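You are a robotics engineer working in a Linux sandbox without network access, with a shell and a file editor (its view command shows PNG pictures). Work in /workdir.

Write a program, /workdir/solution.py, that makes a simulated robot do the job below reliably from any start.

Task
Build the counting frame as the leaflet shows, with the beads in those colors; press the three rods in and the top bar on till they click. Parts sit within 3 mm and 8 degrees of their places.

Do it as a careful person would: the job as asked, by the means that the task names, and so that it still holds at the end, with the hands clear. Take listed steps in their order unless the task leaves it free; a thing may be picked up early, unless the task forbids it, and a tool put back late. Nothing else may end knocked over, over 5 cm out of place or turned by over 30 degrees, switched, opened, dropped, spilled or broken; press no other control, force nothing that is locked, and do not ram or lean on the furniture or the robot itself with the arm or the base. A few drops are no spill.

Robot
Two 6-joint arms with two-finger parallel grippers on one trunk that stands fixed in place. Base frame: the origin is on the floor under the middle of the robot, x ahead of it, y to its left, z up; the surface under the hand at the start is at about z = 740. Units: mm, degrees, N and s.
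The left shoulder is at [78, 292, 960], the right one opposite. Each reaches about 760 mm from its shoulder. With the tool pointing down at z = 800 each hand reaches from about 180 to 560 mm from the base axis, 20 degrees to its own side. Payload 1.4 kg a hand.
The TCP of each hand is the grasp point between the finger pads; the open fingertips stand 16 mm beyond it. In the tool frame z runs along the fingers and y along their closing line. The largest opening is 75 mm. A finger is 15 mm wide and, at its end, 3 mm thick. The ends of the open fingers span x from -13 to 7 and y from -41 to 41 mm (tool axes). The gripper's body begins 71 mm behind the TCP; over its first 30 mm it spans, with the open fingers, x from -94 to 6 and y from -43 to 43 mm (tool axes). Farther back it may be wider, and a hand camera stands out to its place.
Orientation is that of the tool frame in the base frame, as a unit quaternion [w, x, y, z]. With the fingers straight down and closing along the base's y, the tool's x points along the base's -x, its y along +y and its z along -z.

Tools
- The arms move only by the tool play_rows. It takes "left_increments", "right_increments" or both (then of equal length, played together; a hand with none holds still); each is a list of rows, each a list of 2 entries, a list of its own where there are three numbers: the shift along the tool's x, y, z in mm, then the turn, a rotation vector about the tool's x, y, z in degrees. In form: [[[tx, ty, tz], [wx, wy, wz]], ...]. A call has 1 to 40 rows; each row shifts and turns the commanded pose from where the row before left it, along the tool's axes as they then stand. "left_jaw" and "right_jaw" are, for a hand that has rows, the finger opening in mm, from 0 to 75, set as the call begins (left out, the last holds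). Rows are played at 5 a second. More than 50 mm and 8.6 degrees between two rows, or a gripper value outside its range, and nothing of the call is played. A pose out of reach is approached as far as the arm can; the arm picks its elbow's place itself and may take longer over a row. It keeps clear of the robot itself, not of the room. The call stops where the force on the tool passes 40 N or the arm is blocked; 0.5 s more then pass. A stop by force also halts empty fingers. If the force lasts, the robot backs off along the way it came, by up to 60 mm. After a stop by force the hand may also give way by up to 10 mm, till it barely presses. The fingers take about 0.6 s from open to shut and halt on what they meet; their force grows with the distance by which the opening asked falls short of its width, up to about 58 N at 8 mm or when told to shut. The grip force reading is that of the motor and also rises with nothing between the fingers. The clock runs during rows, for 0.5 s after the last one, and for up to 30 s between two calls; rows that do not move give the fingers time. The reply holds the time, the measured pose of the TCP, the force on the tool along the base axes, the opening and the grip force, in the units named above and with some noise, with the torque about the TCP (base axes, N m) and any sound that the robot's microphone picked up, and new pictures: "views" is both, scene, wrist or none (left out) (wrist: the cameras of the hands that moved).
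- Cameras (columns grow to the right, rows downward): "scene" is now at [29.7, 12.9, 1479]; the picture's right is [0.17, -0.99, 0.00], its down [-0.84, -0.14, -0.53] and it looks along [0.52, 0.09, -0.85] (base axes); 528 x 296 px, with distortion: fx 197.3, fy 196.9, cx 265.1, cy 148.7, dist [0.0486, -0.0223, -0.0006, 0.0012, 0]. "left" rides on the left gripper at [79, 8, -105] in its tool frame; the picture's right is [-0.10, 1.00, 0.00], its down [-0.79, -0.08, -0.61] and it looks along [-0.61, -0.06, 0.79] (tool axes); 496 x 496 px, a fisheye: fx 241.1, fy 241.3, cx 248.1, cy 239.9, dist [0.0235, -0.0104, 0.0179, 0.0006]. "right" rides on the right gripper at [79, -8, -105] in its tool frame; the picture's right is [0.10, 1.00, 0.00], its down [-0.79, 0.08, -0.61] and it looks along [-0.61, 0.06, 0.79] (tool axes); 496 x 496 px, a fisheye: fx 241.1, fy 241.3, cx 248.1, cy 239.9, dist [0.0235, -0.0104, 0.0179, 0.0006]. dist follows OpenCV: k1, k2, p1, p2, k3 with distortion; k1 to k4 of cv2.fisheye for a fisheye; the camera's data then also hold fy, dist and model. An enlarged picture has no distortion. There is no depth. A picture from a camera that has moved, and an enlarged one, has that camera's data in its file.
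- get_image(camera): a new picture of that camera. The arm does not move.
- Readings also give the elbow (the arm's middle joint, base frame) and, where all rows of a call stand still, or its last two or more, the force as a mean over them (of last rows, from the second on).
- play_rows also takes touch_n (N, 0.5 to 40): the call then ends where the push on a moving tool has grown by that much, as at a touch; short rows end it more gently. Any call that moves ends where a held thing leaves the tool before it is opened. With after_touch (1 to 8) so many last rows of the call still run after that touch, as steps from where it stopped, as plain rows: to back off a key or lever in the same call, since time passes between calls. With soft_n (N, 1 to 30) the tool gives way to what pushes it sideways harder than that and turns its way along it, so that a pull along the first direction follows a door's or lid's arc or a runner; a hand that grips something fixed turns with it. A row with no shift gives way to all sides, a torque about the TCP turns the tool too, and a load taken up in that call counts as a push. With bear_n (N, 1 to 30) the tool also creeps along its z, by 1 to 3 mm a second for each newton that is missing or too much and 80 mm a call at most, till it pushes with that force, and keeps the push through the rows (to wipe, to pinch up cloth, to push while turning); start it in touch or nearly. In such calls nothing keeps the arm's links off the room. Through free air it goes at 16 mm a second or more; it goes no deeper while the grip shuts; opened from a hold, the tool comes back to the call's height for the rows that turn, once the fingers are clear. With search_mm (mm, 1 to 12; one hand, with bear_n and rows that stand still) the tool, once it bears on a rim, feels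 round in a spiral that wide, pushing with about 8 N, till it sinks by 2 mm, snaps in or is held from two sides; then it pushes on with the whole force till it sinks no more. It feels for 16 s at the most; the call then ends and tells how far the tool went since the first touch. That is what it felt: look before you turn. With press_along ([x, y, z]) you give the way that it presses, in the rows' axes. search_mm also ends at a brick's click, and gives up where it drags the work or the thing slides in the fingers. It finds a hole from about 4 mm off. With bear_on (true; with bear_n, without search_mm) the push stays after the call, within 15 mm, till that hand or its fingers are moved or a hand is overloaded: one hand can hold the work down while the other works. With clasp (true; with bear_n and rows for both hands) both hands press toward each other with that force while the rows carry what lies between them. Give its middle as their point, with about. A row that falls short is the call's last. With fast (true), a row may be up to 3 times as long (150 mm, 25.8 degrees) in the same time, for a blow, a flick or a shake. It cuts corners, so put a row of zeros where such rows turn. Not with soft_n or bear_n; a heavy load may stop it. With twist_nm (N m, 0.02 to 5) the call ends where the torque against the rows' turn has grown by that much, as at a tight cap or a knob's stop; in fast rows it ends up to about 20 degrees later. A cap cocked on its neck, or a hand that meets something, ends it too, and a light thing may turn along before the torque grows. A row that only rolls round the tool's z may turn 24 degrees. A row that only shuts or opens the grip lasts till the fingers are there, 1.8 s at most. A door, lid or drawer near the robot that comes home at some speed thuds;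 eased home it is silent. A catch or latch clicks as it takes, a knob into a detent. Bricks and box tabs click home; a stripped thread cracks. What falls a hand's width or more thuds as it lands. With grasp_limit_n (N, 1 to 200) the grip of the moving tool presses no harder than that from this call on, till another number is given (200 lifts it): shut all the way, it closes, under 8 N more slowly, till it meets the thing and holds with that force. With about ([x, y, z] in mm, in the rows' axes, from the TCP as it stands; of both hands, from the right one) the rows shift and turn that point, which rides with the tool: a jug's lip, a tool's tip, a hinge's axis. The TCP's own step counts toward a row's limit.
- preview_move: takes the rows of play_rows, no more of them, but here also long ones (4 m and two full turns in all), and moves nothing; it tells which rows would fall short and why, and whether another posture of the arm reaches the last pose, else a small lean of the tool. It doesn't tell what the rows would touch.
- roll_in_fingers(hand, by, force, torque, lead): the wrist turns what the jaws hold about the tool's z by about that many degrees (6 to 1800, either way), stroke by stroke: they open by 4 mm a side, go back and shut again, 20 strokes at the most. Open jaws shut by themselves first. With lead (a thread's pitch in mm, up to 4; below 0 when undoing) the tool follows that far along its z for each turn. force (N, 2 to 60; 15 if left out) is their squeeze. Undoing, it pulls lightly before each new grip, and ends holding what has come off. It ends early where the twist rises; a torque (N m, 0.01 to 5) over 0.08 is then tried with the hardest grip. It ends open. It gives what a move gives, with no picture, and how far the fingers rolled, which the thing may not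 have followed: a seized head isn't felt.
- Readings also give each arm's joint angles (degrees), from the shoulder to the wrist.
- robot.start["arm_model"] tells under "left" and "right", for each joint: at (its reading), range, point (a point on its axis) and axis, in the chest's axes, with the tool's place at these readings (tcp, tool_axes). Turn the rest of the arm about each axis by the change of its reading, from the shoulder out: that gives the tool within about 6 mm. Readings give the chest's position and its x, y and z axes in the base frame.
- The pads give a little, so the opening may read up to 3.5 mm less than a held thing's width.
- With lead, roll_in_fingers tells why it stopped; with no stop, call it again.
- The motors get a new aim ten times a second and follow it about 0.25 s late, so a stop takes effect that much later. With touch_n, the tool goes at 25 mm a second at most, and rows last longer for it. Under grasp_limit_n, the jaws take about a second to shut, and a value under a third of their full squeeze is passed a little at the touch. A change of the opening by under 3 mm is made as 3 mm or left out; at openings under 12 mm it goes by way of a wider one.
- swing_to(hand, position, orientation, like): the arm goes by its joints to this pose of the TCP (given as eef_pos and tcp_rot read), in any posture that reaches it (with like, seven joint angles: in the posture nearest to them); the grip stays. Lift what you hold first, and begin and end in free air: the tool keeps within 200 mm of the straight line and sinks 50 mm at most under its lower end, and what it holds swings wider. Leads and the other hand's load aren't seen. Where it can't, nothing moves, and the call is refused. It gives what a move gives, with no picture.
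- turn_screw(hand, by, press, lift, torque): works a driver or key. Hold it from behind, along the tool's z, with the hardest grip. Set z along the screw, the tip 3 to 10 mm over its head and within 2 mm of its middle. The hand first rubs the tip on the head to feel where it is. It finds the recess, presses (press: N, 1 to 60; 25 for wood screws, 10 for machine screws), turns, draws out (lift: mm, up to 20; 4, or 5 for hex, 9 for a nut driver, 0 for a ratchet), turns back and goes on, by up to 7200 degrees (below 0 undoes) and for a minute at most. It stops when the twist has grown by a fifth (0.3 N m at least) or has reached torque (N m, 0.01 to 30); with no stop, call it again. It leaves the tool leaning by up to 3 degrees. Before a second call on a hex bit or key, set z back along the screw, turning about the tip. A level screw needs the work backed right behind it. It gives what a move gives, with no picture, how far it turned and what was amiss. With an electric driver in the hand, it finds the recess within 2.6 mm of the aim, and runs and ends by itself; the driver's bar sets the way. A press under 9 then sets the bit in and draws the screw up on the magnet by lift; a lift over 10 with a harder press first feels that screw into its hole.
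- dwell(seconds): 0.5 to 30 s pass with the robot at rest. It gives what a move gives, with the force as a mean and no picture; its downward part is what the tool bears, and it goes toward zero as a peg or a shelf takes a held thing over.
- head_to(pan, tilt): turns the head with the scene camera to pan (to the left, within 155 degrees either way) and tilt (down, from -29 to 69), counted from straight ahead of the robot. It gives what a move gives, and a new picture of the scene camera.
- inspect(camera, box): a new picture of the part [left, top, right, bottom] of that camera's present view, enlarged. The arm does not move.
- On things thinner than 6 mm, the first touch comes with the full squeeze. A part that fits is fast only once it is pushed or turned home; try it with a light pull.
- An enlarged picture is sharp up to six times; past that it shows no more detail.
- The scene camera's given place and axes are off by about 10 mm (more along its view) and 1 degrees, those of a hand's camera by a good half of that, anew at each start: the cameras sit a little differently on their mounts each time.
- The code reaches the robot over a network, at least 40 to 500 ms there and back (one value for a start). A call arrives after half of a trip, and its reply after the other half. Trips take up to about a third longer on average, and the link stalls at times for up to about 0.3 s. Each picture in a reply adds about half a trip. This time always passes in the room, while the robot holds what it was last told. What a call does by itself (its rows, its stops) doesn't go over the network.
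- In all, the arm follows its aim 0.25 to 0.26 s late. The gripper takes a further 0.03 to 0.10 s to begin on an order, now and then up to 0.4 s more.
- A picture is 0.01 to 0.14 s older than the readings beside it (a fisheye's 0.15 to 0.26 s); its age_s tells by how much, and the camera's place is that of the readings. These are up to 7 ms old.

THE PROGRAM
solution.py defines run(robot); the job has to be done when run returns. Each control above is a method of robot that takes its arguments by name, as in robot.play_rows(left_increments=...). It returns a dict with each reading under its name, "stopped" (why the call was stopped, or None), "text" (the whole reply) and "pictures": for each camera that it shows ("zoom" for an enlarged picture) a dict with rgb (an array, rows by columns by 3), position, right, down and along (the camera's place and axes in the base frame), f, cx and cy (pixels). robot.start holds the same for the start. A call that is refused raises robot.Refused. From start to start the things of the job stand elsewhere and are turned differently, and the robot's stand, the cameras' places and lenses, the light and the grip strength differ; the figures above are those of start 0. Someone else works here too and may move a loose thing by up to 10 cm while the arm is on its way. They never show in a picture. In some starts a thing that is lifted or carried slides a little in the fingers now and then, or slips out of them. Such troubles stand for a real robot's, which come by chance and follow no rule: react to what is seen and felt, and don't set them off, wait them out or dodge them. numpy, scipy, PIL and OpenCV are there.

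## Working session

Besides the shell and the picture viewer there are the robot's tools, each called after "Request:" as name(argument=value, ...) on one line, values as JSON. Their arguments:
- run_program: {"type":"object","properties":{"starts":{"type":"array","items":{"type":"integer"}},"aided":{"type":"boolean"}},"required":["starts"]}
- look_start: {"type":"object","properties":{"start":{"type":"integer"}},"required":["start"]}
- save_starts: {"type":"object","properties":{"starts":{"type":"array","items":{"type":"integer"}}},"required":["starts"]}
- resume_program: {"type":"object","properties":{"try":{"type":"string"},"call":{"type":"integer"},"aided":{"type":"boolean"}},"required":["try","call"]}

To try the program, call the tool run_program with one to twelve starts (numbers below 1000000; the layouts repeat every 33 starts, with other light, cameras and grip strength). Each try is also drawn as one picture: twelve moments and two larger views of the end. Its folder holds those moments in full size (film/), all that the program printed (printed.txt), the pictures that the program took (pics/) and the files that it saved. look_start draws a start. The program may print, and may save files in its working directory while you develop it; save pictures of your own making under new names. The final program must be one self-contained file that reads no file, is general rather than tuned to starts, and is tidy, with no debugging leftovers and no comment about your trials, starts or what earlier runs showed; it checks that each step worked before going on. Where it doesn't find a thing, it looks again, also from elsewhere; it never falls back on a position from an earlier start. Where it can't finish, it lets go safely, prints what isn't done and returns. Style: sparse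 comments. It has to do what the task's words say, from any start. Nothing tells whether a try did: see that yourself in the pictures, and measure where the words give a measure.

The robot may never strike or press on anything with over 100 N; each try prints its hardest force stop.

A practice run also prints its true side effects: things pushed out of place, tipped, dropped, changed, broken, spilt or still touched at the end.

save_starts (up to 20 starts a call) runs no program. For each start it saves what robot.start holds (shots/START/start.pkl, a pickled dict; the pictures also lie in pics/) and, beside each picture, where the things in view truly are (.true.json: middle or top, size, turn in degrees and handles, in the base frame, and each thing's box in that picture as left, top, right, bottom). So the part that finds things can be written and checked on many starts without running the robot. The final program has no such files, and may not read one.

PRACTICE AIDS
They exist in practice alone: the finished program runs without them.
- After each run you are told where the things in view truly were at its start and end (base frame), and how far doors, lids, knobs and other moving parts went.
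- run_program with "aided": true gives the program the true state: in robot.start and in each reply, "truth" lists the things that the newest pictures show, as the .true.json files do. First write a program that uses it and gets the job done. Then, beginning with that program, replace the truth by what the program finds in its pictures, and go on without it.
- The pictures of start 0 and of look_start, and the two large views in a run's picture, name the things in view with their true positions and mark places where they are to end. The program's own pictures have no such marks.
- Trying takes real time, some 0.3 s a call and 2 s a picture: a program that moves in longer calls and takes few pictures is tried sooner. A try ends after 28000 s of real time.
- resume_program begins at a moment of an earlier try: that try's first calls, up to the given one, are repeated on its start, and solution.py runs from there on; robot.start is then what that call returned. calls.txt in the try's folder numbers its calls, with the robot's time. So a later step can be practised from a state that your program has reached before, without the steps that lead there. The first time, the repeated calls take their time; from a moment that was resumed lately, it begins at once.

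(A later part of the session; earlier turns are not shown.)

Request:
run_program(starts=[4,5,6,7,8,10,11,12,13,14,15,16])

```text
start 4: the program ran to its end; ended at 811 s after 479 calls; force stops 0; side effects: none; picture: runs/023_start4/film.png
truly, at the start (base frame, mm): counting frame foot middle [551.0, -205.0, 816.0], turned -94.0 degrees; red bead middle [631.0, 33.0, 748.0], turned 135.0 degrees; red bead middle [330.0, -69.0, 748.0], turned 103.0 degrees; red bead middle [361.0, -416.0, 748.0], turned 10.0 degrees; red bead middle [686.0, -250.0, 748.0], turned 94.0 degrees; blue bead middle [631.0, -57.0, 748.0], turned 164.0 degrees; blue bead middle [429.0, -387.0, 748.0], turned 143.0 degrees; blue bead middle [690.0, -140.0, 748.0], turned 129.0 degrees; blue bead middle [436.0, -8.0, 748.0], turned 177.0 degrees; green bead middle [342.0, -241.0, 748.0], turned -145.0 degrees; green bead middle [492.0, -390.0, 748.0], turned -67.0 degrees; green bead middle [487.0, -483.0, 748.0], turned -40.0 degrees; green bead middle [342.0, -311.0, 748.0], turned 92.0 degrees; yellow bead middle [693.0, -317.0, 748.0], turned 153.0 degrees; yellow bead middle [461.0, 65.0, 748.0], turned 1.0 degrees; yellow bead middle [335.0, -132.0, 748.0], turned -77.0 degrees
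truly, at the end (base frame, mm): counting frame foot middle [550.0, -205.0, 816.0], turned -94.0 degrees; red bead middle [552.0, -163.0, 804.0], turned 112.0 degrees; red bead middle [553.0, -163.0, 772.0], turned 113.0 degrees; red bead middle [552.0, -163.0, 788.0], turned 127.0 degrees; red bead middle [553.0, -162.0, 820.0], turned 65.0 degrees; blue bead middle [550.0, -204.0, 820.0], turned 175.0 degrees; blue bead middle [550.0, -205.0, 804.0], turned -110.0 degrees; blue bead middle [550.0, -205.0, 788.0], turned -161.0 degrees; blue bead middle [550.0, -205.0, 772.0], turned -153.0 degrees; green bead middle [547.0, -247.0, 804.0], turned -62.0 degrees; green bead middle [547.0, -247.0, 788.0], turned 10.0 degrees; green bead middle [547.0, -247.0, 772.0], turned 52.0 degrees; green bead middle [547.0, -247.0, 820.0], turned 102.0 degrees; yellow bead middle [548.0, -247.0, 860.0], turned -160.0 degrees; yellow bead middle [552.0, -163.0, 860.0], turned 2.0 degrees; yellow bead middle [550.0, -205.0, 860.0], turned -63.0 degrees
behind blue [ 691. -142.] R40 d3 lay [478. -52.] |ro00 R(45,80) miss13 F6:2 |ro10 R(45,80) F10:3 |ro20 R(55,80) F18:8 |re00 R28 ^89 <thud> |re01 R28 ^73 |re02 R44 ^49 |re03 R44 d3 ^41 |bl10 R20 
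  !! #213 p54 the fingers missed the blue part !! lost blue [ 428. -389.] R20 ^73 fo53 m [ 1.6 -0.3  2.6] |bl11 R20 ^57 |bl12 R20 ^41 |bl13 R44 ^41 |gr20 R20 ^89 |gr21 R20 ^65 |gr22 R20 ^49 |gr23 R20 ^41 |be10 R(-15,0) ^4 [-0.2 -0.8 -2.6] [-0.2 -1.1  2.3] |ye00 R28 ^16 |ye10 R20 ^16 fo62 |ye20 R40 ^16 |ba10 R(-15,0) ^0 [-0.4 -0.8 -9.8] n [0.4 0.2 6.3] F14:3 The counting frame is built.

calls 480 real 1326 cpu 95

start 5: the program ran to its end; ended at 940 s after 542 calls; force stops 0; side effects: none; picture: runs/023_start5/film.png
truly, at the start (base frame, mm): counting frame foot middle [545.0, -24.0, 816.0], turned -84.0 degrees; red bead middle [537.0, 150.0, 748.0], turned 151.0 degrees; red bead middle [548.0, -181.0, 748.0], turned 65.0 degrees; red bead middle [347.0, -95.0, 748.0], turned 97.0 degrees; red bead middle [344.0, 7.0, 748.0], turned 91.0 degrees; blue bead middle [507.0, 216.0, 748.0], turned -81.0 degrees; blue bead middle [450.0, -15.0, 748.0], turned 153.0 degrees; blue bead middle [424.0, 217.0, 748.0], turned -170.0 degrees; blue bead middle [624.0, 245.0, 748.0], turned 89.0 degrees; green bead middle [359.0, -230.0, 748.0], turned -111.0 degrees; green bead middle [468.0, -184.0, 748.0], turned -106.0 degrees; green bead middle [455.0, -116.0, 748.0], turned -8.0 degrees; green bead middle [407.0, 278.0, 748.0], turned -22.0 degrees; yellow bead middle [352.0, -147.0, 748.0], turned 95.0 degrees; yellow bead middle [335.0, 104.0, 748.0], turned 5.0 degrees; yellow bead middle [453.0, 132.0, 748.0], turned 147.0 degrees
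truly, at the end (base frame, mm): counting frame foot middle [545.0, -24.0, 816.0], turned -85.0 degrees; red bead middle [540.0, 18.0, 788.0], turned 90.0 degrees; red bead middle [541.0, 17.0, 820.0], turned 75.0 degrees; red bead middle [541.0, 18.0, 804.0], turned 55.0 degrees; red bead middle [540.0, 18.0, 772.0], turned 62.0 degrees; blue bead middle [545.0, -24.0, 788.0], turned -69.0 degrees; blue bead middle [545.0, -24.0, 820.0], turned 154.0 degrees; blue bead middle [545.0, -24.0, 772.0], turned 141.0 degrees; blue bead middle [545.0, -24.0, 804.0], turned 81.0 degrees; green bead middle [548.0, -65.0, 804.0], turned -49.0 degrees; green bead middle [549.0, -66.0, 772.0], turned -105.0 degrees; green bead middle [548.0, -65.0, 788.0], turned -19.0 degrees; green bead middle [549.0, -65.0, 820.0], turned -110.0 degrees; yellow bead middle [548.0, -66.0, 860.0], turned 160.0 degrees; yellow bead middle [545.0, -24.0, 860.0], turned 7.0 degrees; yellow bead middle [541.0, 18.0, 860.0], turned 107.0 degrees
behind beam [654.  97.] rake beam [654.  97.] [-82.  22.] L(-12,(80.0,0,-1.0)) |ro00 R(45,80) F14:8 |ro10 R(45,80) F14:7 |ro20 R(45,80) F10:5 |re00 L35 ^89 |re01 L35 ^73 |re02 L40 ^41 |re03 R35 ^41 |bl10 R40 ^73 |bl11 L40 ^57 |bl12 L40 ^49 d3 |bl13 R35 ^41 |gr20 R28 ^89 <thud> |gr21 R28 ^73 stuck21 stuck26 |gr22 L48 ^41 |gr23 L40 ^49 |be10 L(48,-21) ^12 retry foot p120 
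  !! #408 p120 the foot part is not where it was !! ^4 retry foot p129 
  !! #422 p129 the foot part is not where it was !! lay [510. 220.] L(48,0) ^0 m [ 0.2 -1.2 -4.7] [-0.3 -0.9  2. ] [-0.6  0.   0.2] |ye00 L35 ^16 |ye10 R35 ^16 |ye20 R28 ^16 |ba10 L(48,0) ^0 m [ 0.9 -0.4  3.1] [ -0.5   0.7 -11.9] n [ 1.7 -0.3 -1.8] n [-1.  -0.6  7.6] F14:8 The counting frame is built.

calls 543 real 1552 cpu 104

start 6: the program ran to its end; ended at 778 s after 456 calls; force stops 0; side effects: none; picture: runs/023_start6/film.png
truly, at the start (base frame, mm): counting frame foot middle [520.0, -100.0, 816.0], turned -90.0 degrees; red bead middle [612.0, 62.0, 748.0], turned -104.0 degrees; red bead middle [374.0, 89.0, 748.0], turned -169.0 degrees; red bead middle [377.0, -303.0, 748.0], turned -164.0 degrees; red bead middle [471.0, -243.0, 748.0], turned 169.0 degrees; blue bead middle [519.0, 164.0, 748.0], turned 70.0 degrees; blue bead middle [441.0, 55.0, 748.0], turned 127.0 degrees; blue bead middle [608.0, -87.0, 748.0], turned 124.0 degrees; blue bead middle [620.0, -207.0, 748.0], turned 38.0 degrees; green bead middle [412.0, -390.0, 748.0], turned -46.0 degrees; green bead middle [654.0, -366.0, 748.0], turned 58.0 degrees; green bead middle [479.0, -365.0, 748.0], turned 28.0 degrees; green bead middle [313.0, 120.0, 748.0], turned 148.0 degrees; yellow bead middle [414.0, -112.0, 748.0], turned -64.0 degrees; yellow bead middle [435.0, -174.0, 748.0], turned 48.0 degrees; yellow bead middle [297.0, 21.0, 748.0], turned -179.0 degrees
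truly, at the end (base frame, mm): counting frame foot middle [519.0, -100.0, 816.0], turned -91.0 degrees; red bead middle [519.0, -57.0, 820.0], turned -92.0 degrees; red bead middle [520.0, -57.0, 772.0], turned -153.0 degrees; red bead middle [519.0, -58.0, 788.0], turned -61.0 degrees; red bead middle [520.0, -57.0, 804.0], turned -95.0 degrees; blue bead middle [518.0, -100.0, 820.0], turned 21.0 degrees; blue bead middle [519.0, -100.0, 772.0], turned 171.0 degrees; blue bead middle [518.0, -99.0, 788.0], turned 171.0 degrees; blue bead middle [518.0, -99.0, 804.0], turned 102.0 degrees; green bead middle [518.0, -142.0, 788.0], turned 63.0 degrees; green bead middle [518.0, -142.0, 820.0], turned 152.0 degrees; green bead middle [518.0, -141.0, 804.0], turned 132.0 degrees; green bead middle [519.0, -142.0, 772.0], turned -176.0 degrees; yellow bead middle [519.0, -100.0, 860.0], turned -29.0 degrees; yellow bead middle [518.0, -142.0, 860.0], turned 102.0 degrees; yellow bead middle [520.0, -58.0, 860.0], turned 176.0 degrees
missing ['blue'] search 619 -200 behind blue [605. -86.] R28 lay [414.  -4.] |ro00 R(45,80) F10:3 |ro10 R(45,80) F10:3 |ro20 R(45,80) F18:7 |re00 R28 ^89 |re01 R28 ^73 m [-3.  -1.8 -1.4] |re02 R28 ^57 m [-0.3 -0.6 -3.6] |re03 L44 ^41 |bl10 R20 ^65 |bl11 R20 ^49 |bl12 R28 ^41 d4 |bl13 R44 ^41 |gr20 R20 ^73 |gr21 R20 ^57 |gr22 R20 ^41 |gr23 R35 ^33 |be10 R(28,0) ^0 [-0.1  0.1 -2.2] [-0.5  0.2 -0. ] |ye00 R28 ^16 |ye10 R28 ^16 |ye20 R35 ^16 |ba10 R(-15,0) ^0 [-0.  -0.8 -1.9] F14:4 The counting frame is built.

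calls 457 real 1273 cpu 97

start 7: the program ran to its end; ended at 772 s after 433 calls; force stops 0; side effects: none; picture: runs/023_start7/film.png
truly, at the start (base frame, mm): counting frame foot middle [473.0, -202.0, 816.0], turned -96.0 degrees; red bead middle [321.0, -57.0, 748.0], turned 46.0 degrees; red bead middle [256.0, 62.0, 748.0], turned 17.0 degrees; red bead middle [577.0, -322.0, 748.0], turned -152.0 degrees; red bead middle [389.0, 89.0, 748.0], turned -125.0 degrees; blue bead middle [293.0, 3.0, 748.0], turned 167.0 degrees; blue bead middle [299.0, -390.0, 748.0], turned 14.0 degrees; blue bead middle [442.0, -53.0, 748.0], turned 57.0 degrees; blue bead middle [420.0, -406.0, 748.0], turned -82.0 degrees; green bead middle [582.0, -195.0, 748.0], turned 139.0 degrees; green bead middle [404.0, -474.0, 748.0], turned 4.0 degrees; green bead middle [342.0, -496.0, 748.0], turned -54.0 degrees; green bead middle [324.0, 84.0, 748.0], turned 9.0 degrees; yellow bead middle [243.0, -129.0, 748.0], turned -41.0 degrees; yellow bead middle [546.0, -10.0, 748.0], turned 47.0 degrees; yellow bead middle [589.0, -126.0, 748.0], turned 115.0 degrees
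truly, at the end (base frame, mm): counting frame foot middle [472.0, -201.0, 816.0], turned -96.0 degrees; red bead middle [477.0, -159.0, 772.0], turned 85.0 degrees; red bead middle [477.0, -159.0, 788.0], turned 25.0 degrees; red bead middle [477.0, -159.0, 820.0], turned -86.0 degrees; red bead middle [477.0, -159.0, 804.0], turned -85.0 degrees; blue bead middle [472.0, -201.0, 772.0], turned -165.0 degrees; blue bead middle [472.0, -201.0, 804.0], turned 142.0 degrees; blue bead middle [472.0, -201.0, 820.0], turned 97.0 degrees; blue bead middle [471.0, -201.0, 788.0], turned 16.0 degrees; green bead middle [467.0, -243.0, 820.0], turned 146.0 degrees; green bead middle [467.0, -243.0, 788.0], turned 110.0 degrees; green bead middle [467.0, -242.0, 772.0], turned 76.0 degrees; green bead middle [467.0, -243.0, 804.0], turned 37.0 degrees; yellow bead middle [472.0, -201.0, 860.0], turned -61.0 degrees; yellow bead middle [476.0, -159.0, 860.0], turned 67.0 degrees; yellow bead middle [468.0, -243.0, 860.0], turned 104.0 degrees
|ro00 R(45,80) F18:7 |ro10 R(45,80) F18:7 |ro20 R(45,80) F14:5 |re00 R10 ^57 |re01 R10 ^41 |re02 R20 ^41 |re03 R20 ^41 |bl10 R10 ^57 |bl11 R10 ^41 |bl12 R10 ^33 |bl13 R20 ^41 |gr20 R10 ^57 fo53 |gr21 R10 ^41 |gr22 R10 ^41 |gr23 R20 ^41 |be10 R(-15,-21) d3 ^0 [ 0.4 -0.9 -0.8] [-0.2 -0.9 -2.8] |ye00 R28 ^16 d3 |ye10 R10 ^16 |ye20 R28 ^16 |ba10 R(0,0) ^0 [-0.3  1.  -1.9] F14:4 The counting frame is built.

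calls 434 real 1262 cpu 96

start 8: the program ran to its end; ended at 747 s after 417 calls; force stops 0; side effects: none; picture: runs/023_start8/film.png
truly, at the start (base frame, mm): counting frame foot middle [570.0, -100.0, 816.0], turned -90.0 degrees; red bead middle [650.0, 147.0, 748.0], turned 50.0 degrees; red bead middle [429.0, 99.0, 748.0], turned 101.0 degrees; red bead middle [534.0, -320.0, 748.0], turned -49.0 degrees; red bead middle [492.0, 176.0, 748.0], turned -67.0 degrees; blue bead middle [554.0, 142.0, 748.0], turned -139.0 degrees; blue bead middle [341.0, -164.0, 748.0], turned -80.0 degrees; blue bead middle [350.0, 141.0, 748.0], turned 67.0 degrees; blue bead middle [540.0, 38.0, 748.0], turned 179.0 degrees; green bead middle [552.0, -383.0, 748.0], turned -91.0 degrees; green bead middle [745.0, -302.0, 748.0], turned -19.0 degrees; green bead middle [470.0, -310.0, 748.0], turned -56.0 degrees; green bead middle [555.0, -245.0, 748.0], turned 110.0 degrees; yellow bead middle [339.0, -35.0, 748.0], turned -61.0 degrees; yellow bead middle [656.0, -44.0, 748.0], turned -41.0 degrees; yellow bead middle [609.0, 79.0, 748.0], turned 110.0 degrees
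truly, at the end (base frame, mm): counting frame foot middle [556.0, -104.0, 816.0], turned -95.0 degrees; red bead middle [560.0, -62.0, 820.0], turned 63.0 degrees; red bead middle [560.0, -62.0, 788.0], turned 112.0 degrees; red bead middle [559.0, -63.0, 772.0], turned -2.0 degrees; red bead middle [560.0, -62.0, 804.0], turned -107.0 degrees; blue bead middle [557.0, -104.0, 804.0], turned 174.0 degrees; blue bead middle [557.0, -104.0, 788.0], turned -82.0 degrees; blue bead middle [557.0, -104.0, 772.0], turned 8.0 degrees; blue bead middle [556.0, -104.0, 820.0], turned -159.0 degrees; green bead middle [552.0, -146.0, 788.0], turned 0.0 degrees; green bead middle [705.0, -283.0, 757.0], turned 58.0 degrees; green bead middle [553.0, -146.0, 772.0], turned 34.0 degrees; green bead middle [552.0, -146.0, 804.0], turned 50.0 degrees; yellow bead middle [339.0, -35.0, 748.0], turned -61.0 degrees; yellow bead middle [350.0, 63.0, 748.0], turned -33.0 degrees; yellow bead middle [609.0, 79.0, 748.0], turned 110.0 degrees
haul -28 [-20.   0.] [ 558. -102.] -97 R80.0 [-1.   3.3  1.3] [ 557. -106.] -94 behind green [ 744. -304.] behind yellow [656. -45.] R40 room-6 d4 lay [350.  60.] room-3 |ro00 R(45,80) m [ 2.  -2.1  1.2] F14:6 |ro10 R(45,80) F10:3 |ro20 R(45,80) F10:3 |re00 R28 ^97 |re01 R28 ^81 |re02 R44 ^41 |re03 L48 ^33 m [-1.7  2.9 -3.5] |bl10 R44 ^81 |bl11 R28 ^65 bl51 bl47 |bl12 R48 ^49 |bl13 L48 ^33 m [-0.1 -0.7  4.1] |gr20 R35 ^73 |gr21 R28 ^65 |gr22 R48 ^41 |gr23 rake green [ 746. -302.] [-58. -16.] R(18,(0,0,1.0)) m [-2.5 -0.1 -2.7] rake green [ 740. -310.] [-58.  16.] R(18,(0,0,1.0)) R48 retry green p118 
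  !! #389 p118 the green part is not where it was !! R48 retry green p126 
  !! #403 p126 the green part is not where it was !! R48 retry green p134 
  !! #417 p134 the green part is not where it was !! Not finished, as the green part is not where it was. Still to be fitted: green, beam, yellow, yellow, yellow, bar

calls 418 real 1117 cpu 96

start 10: the program ran to its end; ended at 861 s after 450 calls; force stops 0; side effects: none; picture: runs/023_start10/film.png
truly, at the start (base frame, mm): counting frame foot middle [499.0, -123.0, 816.0], turned -91.0 degrees; red bead middle [334.0, 126.0, 748.0], turned 88.0 degrees; red bead middle [607.0, 210.0, 748.0], turned 147.0 degrees; red bead middle [356.0, -313.0, 748.0], turned 153.0 degrees; red bead middle [400.0, 25.0, 748.0], turned 87.0 degrees; blue bead middle [389.0, 138.0, 748.0], turned 160.0 degrees; blue bead middle [341.0, -393.0, 748.0], turned -121.0 degrees; blue bead middle [487.0, 37.0, 748.0], turned 104.0 degrees; blue bead middle [452.0, 132.0, 748.0], turned 56.0 degrees; green bead middle [631.0, -207.0, 748.0], turned 77.0 degrees; green bead middle [274.0, -352.0, 748.0], turned 82.0 degrees; green bead middle [439.0, -338.0, 748.0], turned 42.0 degrees; green bead middle [522.0, 126.0, 748.0], turned 67.0 degrees; yellow bead middle [296.0, -294.0, 748.0], turned 112.0 degrees; yellow bead middle [597.0, -130.0, 748.0], turned 88.0 degrees; yellow bead middle [336.0, 211.0, 748.0], turned -76.0 degrees
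truly, at the end (base frame, mm): counting frame foot middle [498.0, -123.0, 816.0], turned -92.0 degrees; red bead middle [499.0, -81.0, 772.0], turned 110.0 degrees; red bead middle [500.0, -82.0, 820.0], turned 91.0 degrees; red bead middle [499.0, -81.0, 804.0], turned -82.0 degrees; red bead middle [500.0, -81.0, 788.0], turned 122.0 degrees; blue bead middle [498.0, -123.0, 788.0], turned -168.0 degrees; blue bead middle [498.0, -123.0, 772.0], turned -1.0 degrees; blue bead middle [498.0, -123.0, 804.0], turned 154.0 degrees; blue bead middle [498.0, -123.0, 820.0], turned 11.0 degrees; green bead middle [497.0, -165.0, 788.0], turned 135.0 degrees; green bead middle [497.0, -166.0, 804.0], turned 34.0 degrees; green bead middle [497.0, -166.0, 772.0], turned 134.0 degrees; green bead middle [497.0, -165.0, 820.0], turned 110.0 degrees; yellow bead middle [498.0, -123.0, 860.0], turned 115.0 degrees; yellow bead middle [497.0, -165.0, 860.0], turned 85.0 degrees; yellow bead middle [500.0, -81.0, 860.0], turned -91.0 degrees
|ro00 R(45,80) F18:11 |ro10 R(45,80) F10:4 |ro20 R(45,80) F18:8 |re00 R20 ^73 m [1.7 0.9 2.3] |re01 R20 ^57 |re02 R20 ^41 |re03 L35 ^57 |bl10 R10 ^57 |bl11 R20 ^57 |bl12 R20 ^41 |bl13 R28 ^41 fo60 |gr20 R10 ^57 |gr21 R28 d5 ^57 |gr22 R0 ^33 |gr23 R40 ^33 |be10 R(20,0) ^0 [-0.  -0.1 -4.3] [-0.5 -0.2  0.2] |ye00 R28 ^16 |ye10 L44 ^16 |ye20 R28 ^16 fo60 |ba10 R(20,0) ^0 [-0.1 -0.4 -2. ] F18:7 The counting frame is built.

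calls 451 real 1362 cpu 94

start 11: the program ran to its end; ended at 311 s after 208 calls; force stops 0; side effects: abacus rod is still touched; picture: runs/023_start11/film.png
truly, at the start (base frame, mm): counting frame foot middle [512.0, -64.0, 816.0], turned -92.0 degrees; red bead middle [503.0, 101.0, 748.0], turned 172.0 degrees; red bead middle [612.0, 195.0, 748.0], turned -69.0 degrees; red bead middle [343.0, -362.0, 748.0], turned 78.0 degrees; red bead middle [363.0, 5.0, 748.0], turned 19.0 degrees; blue bead middle [375.0, 189.0, 748.0], turned 59.0 degrees; blue bead middle [405.0, -371.0, 748.0], turned 39.0 degrees; blue bead middle [312.0, 152.0, 748.0], turned 141.0 degrees; blue bead middle [360.0, -147.0, 748.0], turned -119.0 degrees; green bead middle [493.0, -308.0, 748.0], turned -177.0 degrees; green bead middle [304.0, -276.0, 748.0], turned -16.0 degrees; green bead middle [632.0, -232.0, 748.0], turned 104.0 degrees; green bead middle [610.0, 32.0, 748.0], turned -103.0 degrees; yellow bead middle [599.0, -99.0, 748.0], turned -72.0 degrees; yellow bead middle [294.0, 221.0, 748.0], turned 166.0 degrees; yellow bead middle [381.0, 70.0, 748.0], turned -64.0 degrees
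truly, at the end (base frame, mm): counting frame foot middle [512.0, -64.0, 816.0], turned -92.0 degrees; red bead middle [503.0, 101.0, 748.0], turned 172.0 degrees; red bead middle [612.0, 195.0, 748.0], turned -69.0 degrees; red bead middle [343.0, -362.0, 748.0], turned 78.0 degrees; red bead middle [363.0, 5.0, 748.0], turned 19.0 degrees; blue bead middle [375.0, 189.0, 748.0], turned 59.0 degrees; blue bead middle [405.0, -371.0, 748.0], turned 39.0 degrees; blue bead middle [312.0, 152.0, 748.0], turned 141.0 degrees; blue bead middle [360.0, -147.0, 748.0], turned -119.0 degrees; green bead middle [493.0, -308.0, 748.0], turned -177.0 degrees; green bead middle [304.0, -276.0, 748.0], turned -16.0 degrees; green bead middle [632.0, -232.0, 748.0], turned 104.0 degrees; green bead middle [610.0, 32.0, 748.0], turned -103.0 degrees; yellow bead middle [599.0, -99.0, 748.0], turned -72.0 degrees; yellow bead middle [294.0, 221.0, 748.0], turned 166.0 degrees; yellow bead middle [381.0, 70.0, 748.0], turned -64.0 degrees
missing ['green'] search 611 27 |ro00 R(45,80) F14:8 |ro10 R(45,80) miss13 miss12 miss11 miss11 miss10 <stops so far: 1 stopped in row 4 (right hand): the arm was blocked; the commanded pose is now the measured one> 
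  !! #146 p33 the right arm stopped: stopped in row 4 (right hand): the arm was blocked; the commanded pose is now the measured one !! <stops so far: 1> <stops so far: 1> <stops so far: 1> <stops so far: 1> <stops so far: 1> <stops so far: 1> <stops so far: 1> <stops so far: 1> <stops so far: 1> <stops so far: 1> m [6.4 1.3 6.4] <stops so far: 1> <stops so far: 1> <stops so far: 1> <stops so far: 1> <stops so far: 1> <stops so far: 1> <stops so far: 1> <stops so far: 1> <stops so far: 1> <stops so far: 1> <stops so far: 1> <stops so far: 1> <stops so far: 1> <stops so far: 1> <stops so far: 2 stopped in row 4 (right hand): the arm was blocked; the commanded pose is now the measured one> 
  !! #180 p42 the right arm stopped: stopped in row 4 (right hand): the arm was blocked; the commanded pose is now the measured one !! <stops so far: 2> <stops so far: 2> <stops so far: 2> <stops so far: 2> 
  !! #191 p49 there is no place to lay the rod part down !! Not finished, as there is no place to lay the rod part down. Still to be fitted: rod, rod, red, red, red, red, blue, blue, blue, blue, green, green, green, green, beam, yellow, yellow, yellow, bar

  !! #191 p49 there is no place to lay the rod part down !! <stops so far: 2> <stops so far: 2> 
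  !! #200 p56 there is no place to lay the rod part down !! <stops so far: 2> <stops so far: 2> 
  !! #209 p63 there is no place to lay the rod part down !! 
calls 209 real 521 cpu 38

start 12: the program ran to its end; ended at 847 s after 454 calls; force stops 0; side effects: none; picture: runs/023_start12/film.png
truly, at the start (base frame, mm): counting frame foot middle [472.0, -77.0, 816.0], turned -92.0 degrees; red bead middle [415.0, 189.0, 748.0], turned 97.0 degrees; red bead middle [303.0, 144.0, 748.0], turned 179.0 degrees; red bead middle [383.0, -225.0, 748.0], turned -4.0 degrees; red bead middle [258.0, 76.0, 748.0], turned 108.0 degrees; blue bead middle [408.0, 110.0, 748.0], turned -2.0 degrees; blue bead middle [251.0, -347.0, 748.0], turned -48.0 degrees; blue bead middle [248.0, 246.0, 748.0], turned 121.0 degrees; blue bead middle [440.0, 58.0, 748.0], turned 0.0 degrees; green bead middle [244.0, 11.0, 748.0], turned 88.0 degrees; green bead middle [649.0, -305.0, 748.0], turned 114.0 degrees; green bead middle [409.0, -363.0, 748.0], turned -116.0 degrees; green bead middle [318.0, 31.0, 748.0], turned 97.0 degrees; yellow bead middle [344.0, -340.0, 748.0], turned -99.0 degrees; yellow bead middle [302.0, -121.0, 748.0], turned -180.0 degrees; yellow bead middle [541.0, 65.0, 748.0], turned -161.0 degrees
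truly, at the end (base frame, mm): counting frame foot middle [472.0, -77.0, 816.0], turned -92.0 degrees; red bead middle [474.0, -35.0, 820.0], turned 32.0 degrees; red bead middle [474.0, -35.0, 788.0], turned -161.0 degrees; red bead middle [474.0, -35.0, 804.0], turned 87.0 degrees; red bead middle [474.0, -35.0, 772.0], turned 122.0 degrees; blue bead middle [472.0, -77.0, 772.0], turned 48.0 degrees; blue bead middle [472.0, -77.0, 820.0], turned -118.0 degrees; blue bead middle [472.0, -77.0, 788.0], turned 133.0 degrees; blue bead middle [472.0, -77.0, 804.0], turned -50.0 degrees; green bead middle [471.0, -119.0, 788.0], turned 106.0 degrees; green bead middle [471.0, -119.0, 820.0], turned -152.0 degrees; green bead middle [471.0, -119.0, 772.0], turned -29.0 degrees; green bead middle [471.0, -120.0, 804.0], turned 131.0 degrees; yellow bead middle [473.0, -35.0, 860.0], turned -45.0 degrees; yellow bead middle [473.0, -77.0, 860.0], turned -164.0 degrees; yellow bead middle [471.0, -119.0, 860.0], turned 173.0 degrees
|ro00 R(45,80) F14:5 |ro10 R(45,80) F10:3 |ro20 R(45,80) F6:2 |re00 R20 ^73 |re01 R20 ^49 |re02 R20 ^41 |re03 L28 ^49 |bl10 R20 ^65 retry foot p56 fo52 |bl11 R28 ^57 |bl12 L40 ^41 |bl13 R-15 ^41 fo59 m [0.6 0.5 3.2] |gr20 R10 ^57 |gr21 R10 ^41 m [1.6 1.6 4.8] |gr22 R10 ^33 |gr23 R28 d3 ^41 |be10 R(20,0) ^0 [-0.4  0.3  0.7] [-0.5  0.1 -1.3] |ye00 R20 ^16 |ye10 R20 ^16 fo56 |ye20 L40 ^16 ye50 |ba10 L(40,0) ^0 [ -0.6   0.6 -11. ] n [ 0.1 -0.8  2.5] n [0.3 0.7 9.9] F10:5 The counting frame is built.

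calls 455 real 1354 cpu 105

start 13: the program ran to its end; ended at 908 s after 443 calls; force stops 0; side effects: none; picture: runs/023_start13/film.png
truly, at the start (base frame, mm): counting frame foot middle [491.0, -100.0, 816.0], turned -94.0 degrees; red bead middle [581.0, 21.0, 748.0], turned -103.0 degrees; red bead middle [574.0, 227.0, 748.0], turned -18.0 degrees; red bead middle [468.0, -302.0, 748.0], turned -144.0 degrees; red bead middle [265.0, -170.0, 748.0], turned 39.0 degrees; blue bead middle [244.0, 256.0, 748.0], turned -156.0 degrees; blue bead middle [307.0, -301.0, 748.0], turned -29.0 degrees; blue bead middle [384.0, 23.0, 748.0], turned -109.0 degrees; blue bead middle [582.0, -130.0, 748.0], turned -25.0 degrees; green bead middle [240.0, -234.0, 748.0], turned -103.0 degrees; green bead middle [375.0, -295.0, 748.0], turned -150.0 degrees; green bead middle [419.0, -367.0, 748.0], turned -163.0 degrees; green bead middle [584.0, -192.0, 748.0], turned 149.0 degrees; yellow bead middle [372.0, -171.0, 748.0], turned 62.0 degrees; yellow bead middle [416.0, 98.0, 748.0], turned -27.0 degrees; yellow bead middle [340.0, 83.0, 748.0], turned -7.0 degrees
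truly, at the end (base frame, mm): counting frame foot middle [491.0, -100.0, 816.0], turned -94.0 degrees; red bead middle [494.0, -58.0, 804.0], turned -51.0 degrees; red bead middle [494.0, -58.0, 820.0], turned -107.0 degrees; red bead middle [494.0, -58.0, 772.0], turned -63.0 degrees; red bead middle [493.0, -58.0, 788.0], turned 7.0 degrees; blue bead middle [491.0, -101.0, 804.0], turned -157.0 degrees; blue bead middle [491.0, -100.0, 788.0], turned 32.0 degrees; blue bead middle [491.0, -100.0, 772.0], turned -67.0 degrees; blue bead middle [491.0, -100.0, 820.0], turned -11.0 degrees; green bead middle [488.0, -141.0, 820.0], turned -78.0 degrees; green bead middle [487.0, -142.0, 772.0], turned -54.0 degrees; green bead middle [487.0, -142.0, 788.0], turned -61.0 degrees; green bead middle [488.0, -141.0, 804.0], turned -130.0 degrees; yellow bead middle [491.0, -100.0, 860.0], turned 94.0 degrees; yellow bead middle [487.0, -141.0, 860.0], turned -18.0 degrees; yellow bead middle [493.0, -58.0, 860.0], turned -7.0 degrees
|ro00 R(45,80) F10:4 |ro10 R(45,80) F14:5 |ro20 R(45,80) F14:6 |re00 R20 ^73 |re01 L40 ^57 d4 |re02 L40 ^49 m [ 3.3 -3.4  6.7] |re03 L35 ^41 |bl10 R10 ^57 |bl11 R10 ^41 |bl12 R35 ^41 fo59 |bl13 R28 ^41 bl52 |gr20 R10 ^57 |gr21 R10 ^41 |gr22 R28 ^41 |gr23 L44 ^57 |be10 R(10,0) ^0 [ 0.1 -0.3 -4.2] [-0.3 -0.3  0.2] |ye00 R20 ^16 |ye10 R20 ^16 |ye20 R20 ^16 |ba10 R(20,0) ^0 [-0.5  0.4 -1.3] F10:3 The counting frame is built.

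calls 444 real 1391 cpu 94

start 14: the program ran to its end; ended at 926 s after 496 calls; force stops 0; side effects: none; picture: runs/023_start14/film.png
truly, at the start (base frame, mm): counting frame foot middle [516.0, -68.0, 816.0], turned -89.0 degrees; red bead middle [484.0, 99.0, 748.0], turned 2.0 degrees; red bead middle [550.0, 130.0, 748.0], turned 65.0 degrees; red bead middle [473.0, -344.0, 748.0], turned 98.0 degrees; red bead middle [298.0, 52.0, 748.0], turned -47.0 degrees; blue bead middle [481.0, 193.0, 748.0], turned 50.0 degrees; blue bead middle [379.0, -340.0, 748.0], turned 146.0 degrees; blue bead middle [278.0, -37.0, 748.0], turned 15.0 degrees; blue bead middle [340.0, -233.0, 748.0], turned -142.0 degrees; green bead middle [305.0, -319.0, 748.0], turned 125.0 degrees; green bead middle [259.0, -241.0, 748.0], turned 147.0 degrees; green bead middle [296.0, 141.0, 748.0], turned 96.0 degrees; yellow bead middle [621.0, -113.0, 748.0], turned -11.0 degrees; yellow bead middle [617.0, -42.0, 748.0], turned 13.0 degrees; yellow bead middle [598.0, 27.0, 748.0], turned -171.0 degrees; middle beam middle [401.0, -57.0, 746.0], turned -87.0 degrees
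truly, at the end (base frame, mm): counting frame foot middle [516.0, -68.0, 816.0], turned -89.0 degrees; red bead middle [515.0, -26.0, 804.0], turned 30.0 degrees; red bead middle [515.0, -26.0, 820.0], turned 1.0 degrees; red bead middle [516.0, -26.0, 788.0], turned 166.0 degrees; red bead middle [515.0, -27.0, 772.0], turned -37.0 degrees; blue bead middle [516.0, -69.0, 820.0], turned 64.0 degrees; blue bead middle [516.0, -68.0, 772.0], turned -138.0 degrees; blue bead middle [516.0, -68.0, 788.0], turned 36.0 degrees; blue bead middle [516.0, -68.0, 804.0], turned -126.0 degrees; green bead middle [517.0, -110.0, 788.0], turned -51.0 degrees; green bead middle [517.0, -111.0, 820.0], turned 45.0 degrees; green bead middle [517.0, -110.0, 804.0], turned -147.0 degrees; green bead middle [516.0, -110.0, 772.0], turned 124.0 degrees; yellow bead middle [515.0, -26.0, 860.0], turned -15.0 degrees; yellow bead middle [516.0, -110.0, 860.0], turned 30.0 degrees; yellow bead middle [516.0, -69.0, 860.0], turned -155.0 degrees
|ro00 R(45,80) F14:6 |ro10 R(45,80) F18:8 |ro20 R(45,80) F14:6 |re00 R28 ^89 <thud> |re01 R28 ^73 |re02 R28 ^57 |re03 L35 ^41 |bl10 R20 ^73 |bl11 R20 ^57 m [ 0.7 -1.4 -2.9] |bl12 R20 ^41 |bl13 L44 ^33 |gr20 R20 ^81 |gr21 R28 ^57 |gr22 L48 ^41 |gr23 R51 ^33 |be10 R(-15,0) ^4 [-0.4 -0.6  0.6] [-0.9 -1.1  0.6] |ye00 R35 ^16 |ye10 L44 ^16 |ye20 R48 room-1 ^16 m [-0.9 -0.3 -5.2] |ba10 R(-15,0) ^0 <thud stopped in row 7 (right hand): the held thing left the tool; the commanded pose is now the measured one> 
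  !! #457 p117 the right arm stopped: stopped in row 7 (right hand): the held thing left the tool; the commanded pose is now the measured one !! DROPPED R(-15,0) ^0 [  1.2   0.4 -10.9] n [-1.  -0.   0.2] n [ 1.  -0.3  6.4] F10:4 The counting frame is built.

calls 497 real 1448 cpu 94

start 15: the program ran to its end; ended at 897 s after 439 calls; force stops 0; side effects: none; picture: runs/023_start15/film.png
truly, at the start (base frame, mm): counting frame foot middle [474.0, -75.0, 816.0], turned -103.0 degrees; red bead middle [532.0, 198.0, 748.0], turned -73.0 degrees; red bead middle [238.0, 163.0, 748.0], turned -9.0 degrees; red bead middle [381.0, -318.0, 748.0], turned 22.0 degrees; red bead middle [304.0, 110.0, 748.0], turned 168.0 degrees; blue bead middle [577.0, 93.0, 748.0], turned 178.0 degrees; blue bead middle [622.0, -353.0, 748.0], turned 51.0 degrees; blue bead middle [400.0, 181.0, 748.0], turned 26.0 degrees; blue bead middle [587.0, -181.0, 748.0], turned -113.0 degrees; green bead middle [278.0, -274.0, 748.0], turned -87.0 degrees; green bead middle [244.0, -89.0, 748.0], turned 167.0 degrees; green bead middle [247.0, -169.0, 748.0], turned -53.0 degrees; green bead middle [578.0, -43.0, 748.0], turned -61.0 degrees; yellow bead middle [358.0, -245.0, 748.0], turned 12.0 degrees; yellow bead middle [224.0, 50.0, 748.0], turned -135.0 degrees; yellow bead middle [430.0, 94.0, 748.0], turned -41.0 degrees
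truly, at the end (base frame, mm): counting frame foot middle [473.0, -75.0, 816.0], turned -103.0 degrees; red bead middle [482.0, -35.0, 820.0], turned -121.0 degrees; red bead middle [482.0, -34.0, 804.0], turned -29.0 degrees; red bead middle [482.0, -34.0, 772.0], turned 117.0 degrees; red bead middle [482.0, -35.0, 788.0], turned 177.0 degrees; blue bead middle [473.0, -75.0, 820.0], turned 179.0 degrees; blue bead middle [473.0, -75.0, 788.0], turned 152.0 degrees; blue bead middle [473.0, -76.0, 804.0], turned 49.0 degrees; blue bead middle [474.0, -75.0, 772.0], turned -49.0 degrees; green bead middle [464.0, -116.0, 804.0], turned -56.0 degrees; green bead middle [464.0, -116.0, 772.0], turned 180.0 degrees; green bead middle [464.0, -116.0, 788.0], turned -42.0 degrees; green bead middle [464.0, -116.0, 820.0], turned -44.0 degrees; yellow bead middle [482.0, -34.0, 860.0], turned 53.0 degrees; yellow bead middle [464.0, -116.0, 860.0], turned 77.0 degrees; yellow bead middle [473.0, -75.0, 860.0], turned -49.0 degrees
|ro00 R(45,80) F10:3 seat 0.96/64 [-2.   0.1] |ro10 R(45,80) F10:2 seat 0.91/59 [-1.9 -0.1] |ro20 R(45,80) F18:6 |re00 R20 ^65 |re01 R20 ^57 |re02 R20 ^41 |re03 L28 ^49 |bl10 R20 ^65 |bl11 R28 ^57 |bl12 R35 ^41 m [-2.2 -0.8 -2. ] fo58 |bl13 L35 ^41 |gr20 R10 ^57 |gr21 R10 ^41 |gr22 R10 ^41 |gr23 R28 ^33 |be10 R(20,0) ^0 [ 0.7  0.3 -4.8] [ 0.3  0.3 -0.7] |ye00 R20 ^16 |ye10 R20 ^16 |ye20 R-15 ^16 fo62 |ba10 R(20,0) ^0 [ 0.2  0.9 -4.3] F14:5 The counting frame is built.

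calls 440 real 1399 cpu 98

start 16: the program ran to its end; ended at 997 s after 475 calls; force stops 0; side effects: none; picture: runs/023_start16/film.png
truly, at the start (base frame, mm): counting frame foot middle [470.0, -50.0, 816.0], turned -90.0 degrees; red bead middle [583.0, 192.0, 748.0], turned 2.0 degrees; red bead middle [446.0, 148.0, 748.0], turned 157.0 degrees; red bead middle [401.0, -209.0, 748.0], turned -126.0 degrees; red bead middle [567.0, 68.0, 748.0], turned -65.0 degrees; blue bead middle [389.0, 215.0, 748.0], turned 64.0 degrees; blue bead middle [240.0, 140.0, 748.0], turned 164.0 degrees; blue bead middle [289.0, 304.0, 748.0], turned -107.0 degrees; green bead middle [478.0, -295.0, 748.0], turned 179.0 degrees; green bead middle [338.0, -182.0, 748.0], turned -101.0 degrees; green bead middle [244.0, -272.0, 748.0], turned 98.0 degrees; green bead middle [579.0, -42.0, 748.0], turned 105.0 degrees; yellow bead middle [239.0, -170.0, 748.0], turned -123.0 degrees; yellow bead middle [250.0, 16.0, 748.0], turned 111.0 degrees; yellow bead middle [323.0, 161.0, 748.0], turned 117.0 degrees; middle beam middle [362.0, 6.0, 746.0], turned -105.0 degrees
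truly, at the end (base frame, mm): counting frame foot middle [470.0, -50.0, 816.0], turned -90.0 degrees; red bead middle [470.0, -9.0, 804.0], turned -71.0 degrees; red bead middle [470.0, -8.0, 788.0], turned 92.0 degrees; red bead middle [470.0, -9.0, 772.0], turned -38.0 degrees; red bead middle [470.0, -9.0, 820.0], turned -107.0 degrees; blue bead middle [470.0, -50.0, 804.0], turned 13.0 degrees; blue bead middle [470.0, -50.0, 788.0], turned 0.0 degrees; blue bead middle [470.0, -50.0, 772.0], turned 159.0 degrees; blue bead middle [470.0, -50.0, 820.0], turned -170.0 degrees; green bead middle [470.0, -92.0, 788.0], turned -98.0 degrees; green bead middle [470.0, -92.0, 772.0], turned -56.0 degrees; green bead middle [469.0, -92.0, 820.0], turned 103.0 degrees; green bead middle [470.0, -92.0, 804.0], turned 131.0 degrees; yellow bead middle [470.0, -93.0, 860.0], turned -87.0 degrees; yellow bead middle [470.0, -50.0, 860.0], turned 86.0 degrees; yellow bead middle [470.0, -8.0, 860.0], turned 110.0 degrees
missing ['beam'] search 636 -16 search 632 -56 search 639 24 search 640 -80 search 640 100 search 640 -260 search 640 280 search 480 -80 behind beam [360.   6.] |ro00 R(45,80) F14:6 seat 0.66/62 [-1.4 -0. ] |ro10 R(45,80) F10:3 |ro20 R(45,80) F10:3 |re00 R20 ^65 |re01 L28 ^57 |re02 L28 ^41 |re03 L28 ^33 |bl10 R20 ^73 |bl11 R28 ^57 |bl12 L28 ^57 |bl13 R44 ^41 |gr20 R10 ^57 |gr21 R10 ^41 fo52 |gr22 R35 ^41 |gr23 L35 ^49 |be10 
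  !! #371 p100 no beam part is within reach !! R(20,0) ^0 [ 0.4 -0.3 -1. ] [0.3 0.  0.7] |ye00 R28 ^16 |ye10 R20 ^16 |ye20 L35 ^16 |ba10 R(20,0) ^0 [ -0.5  -0.8 -10.9] n [0.8 0.7 6.6] F10:3 The counting frame is built.

calls 476 real 1475 cpu 124
```

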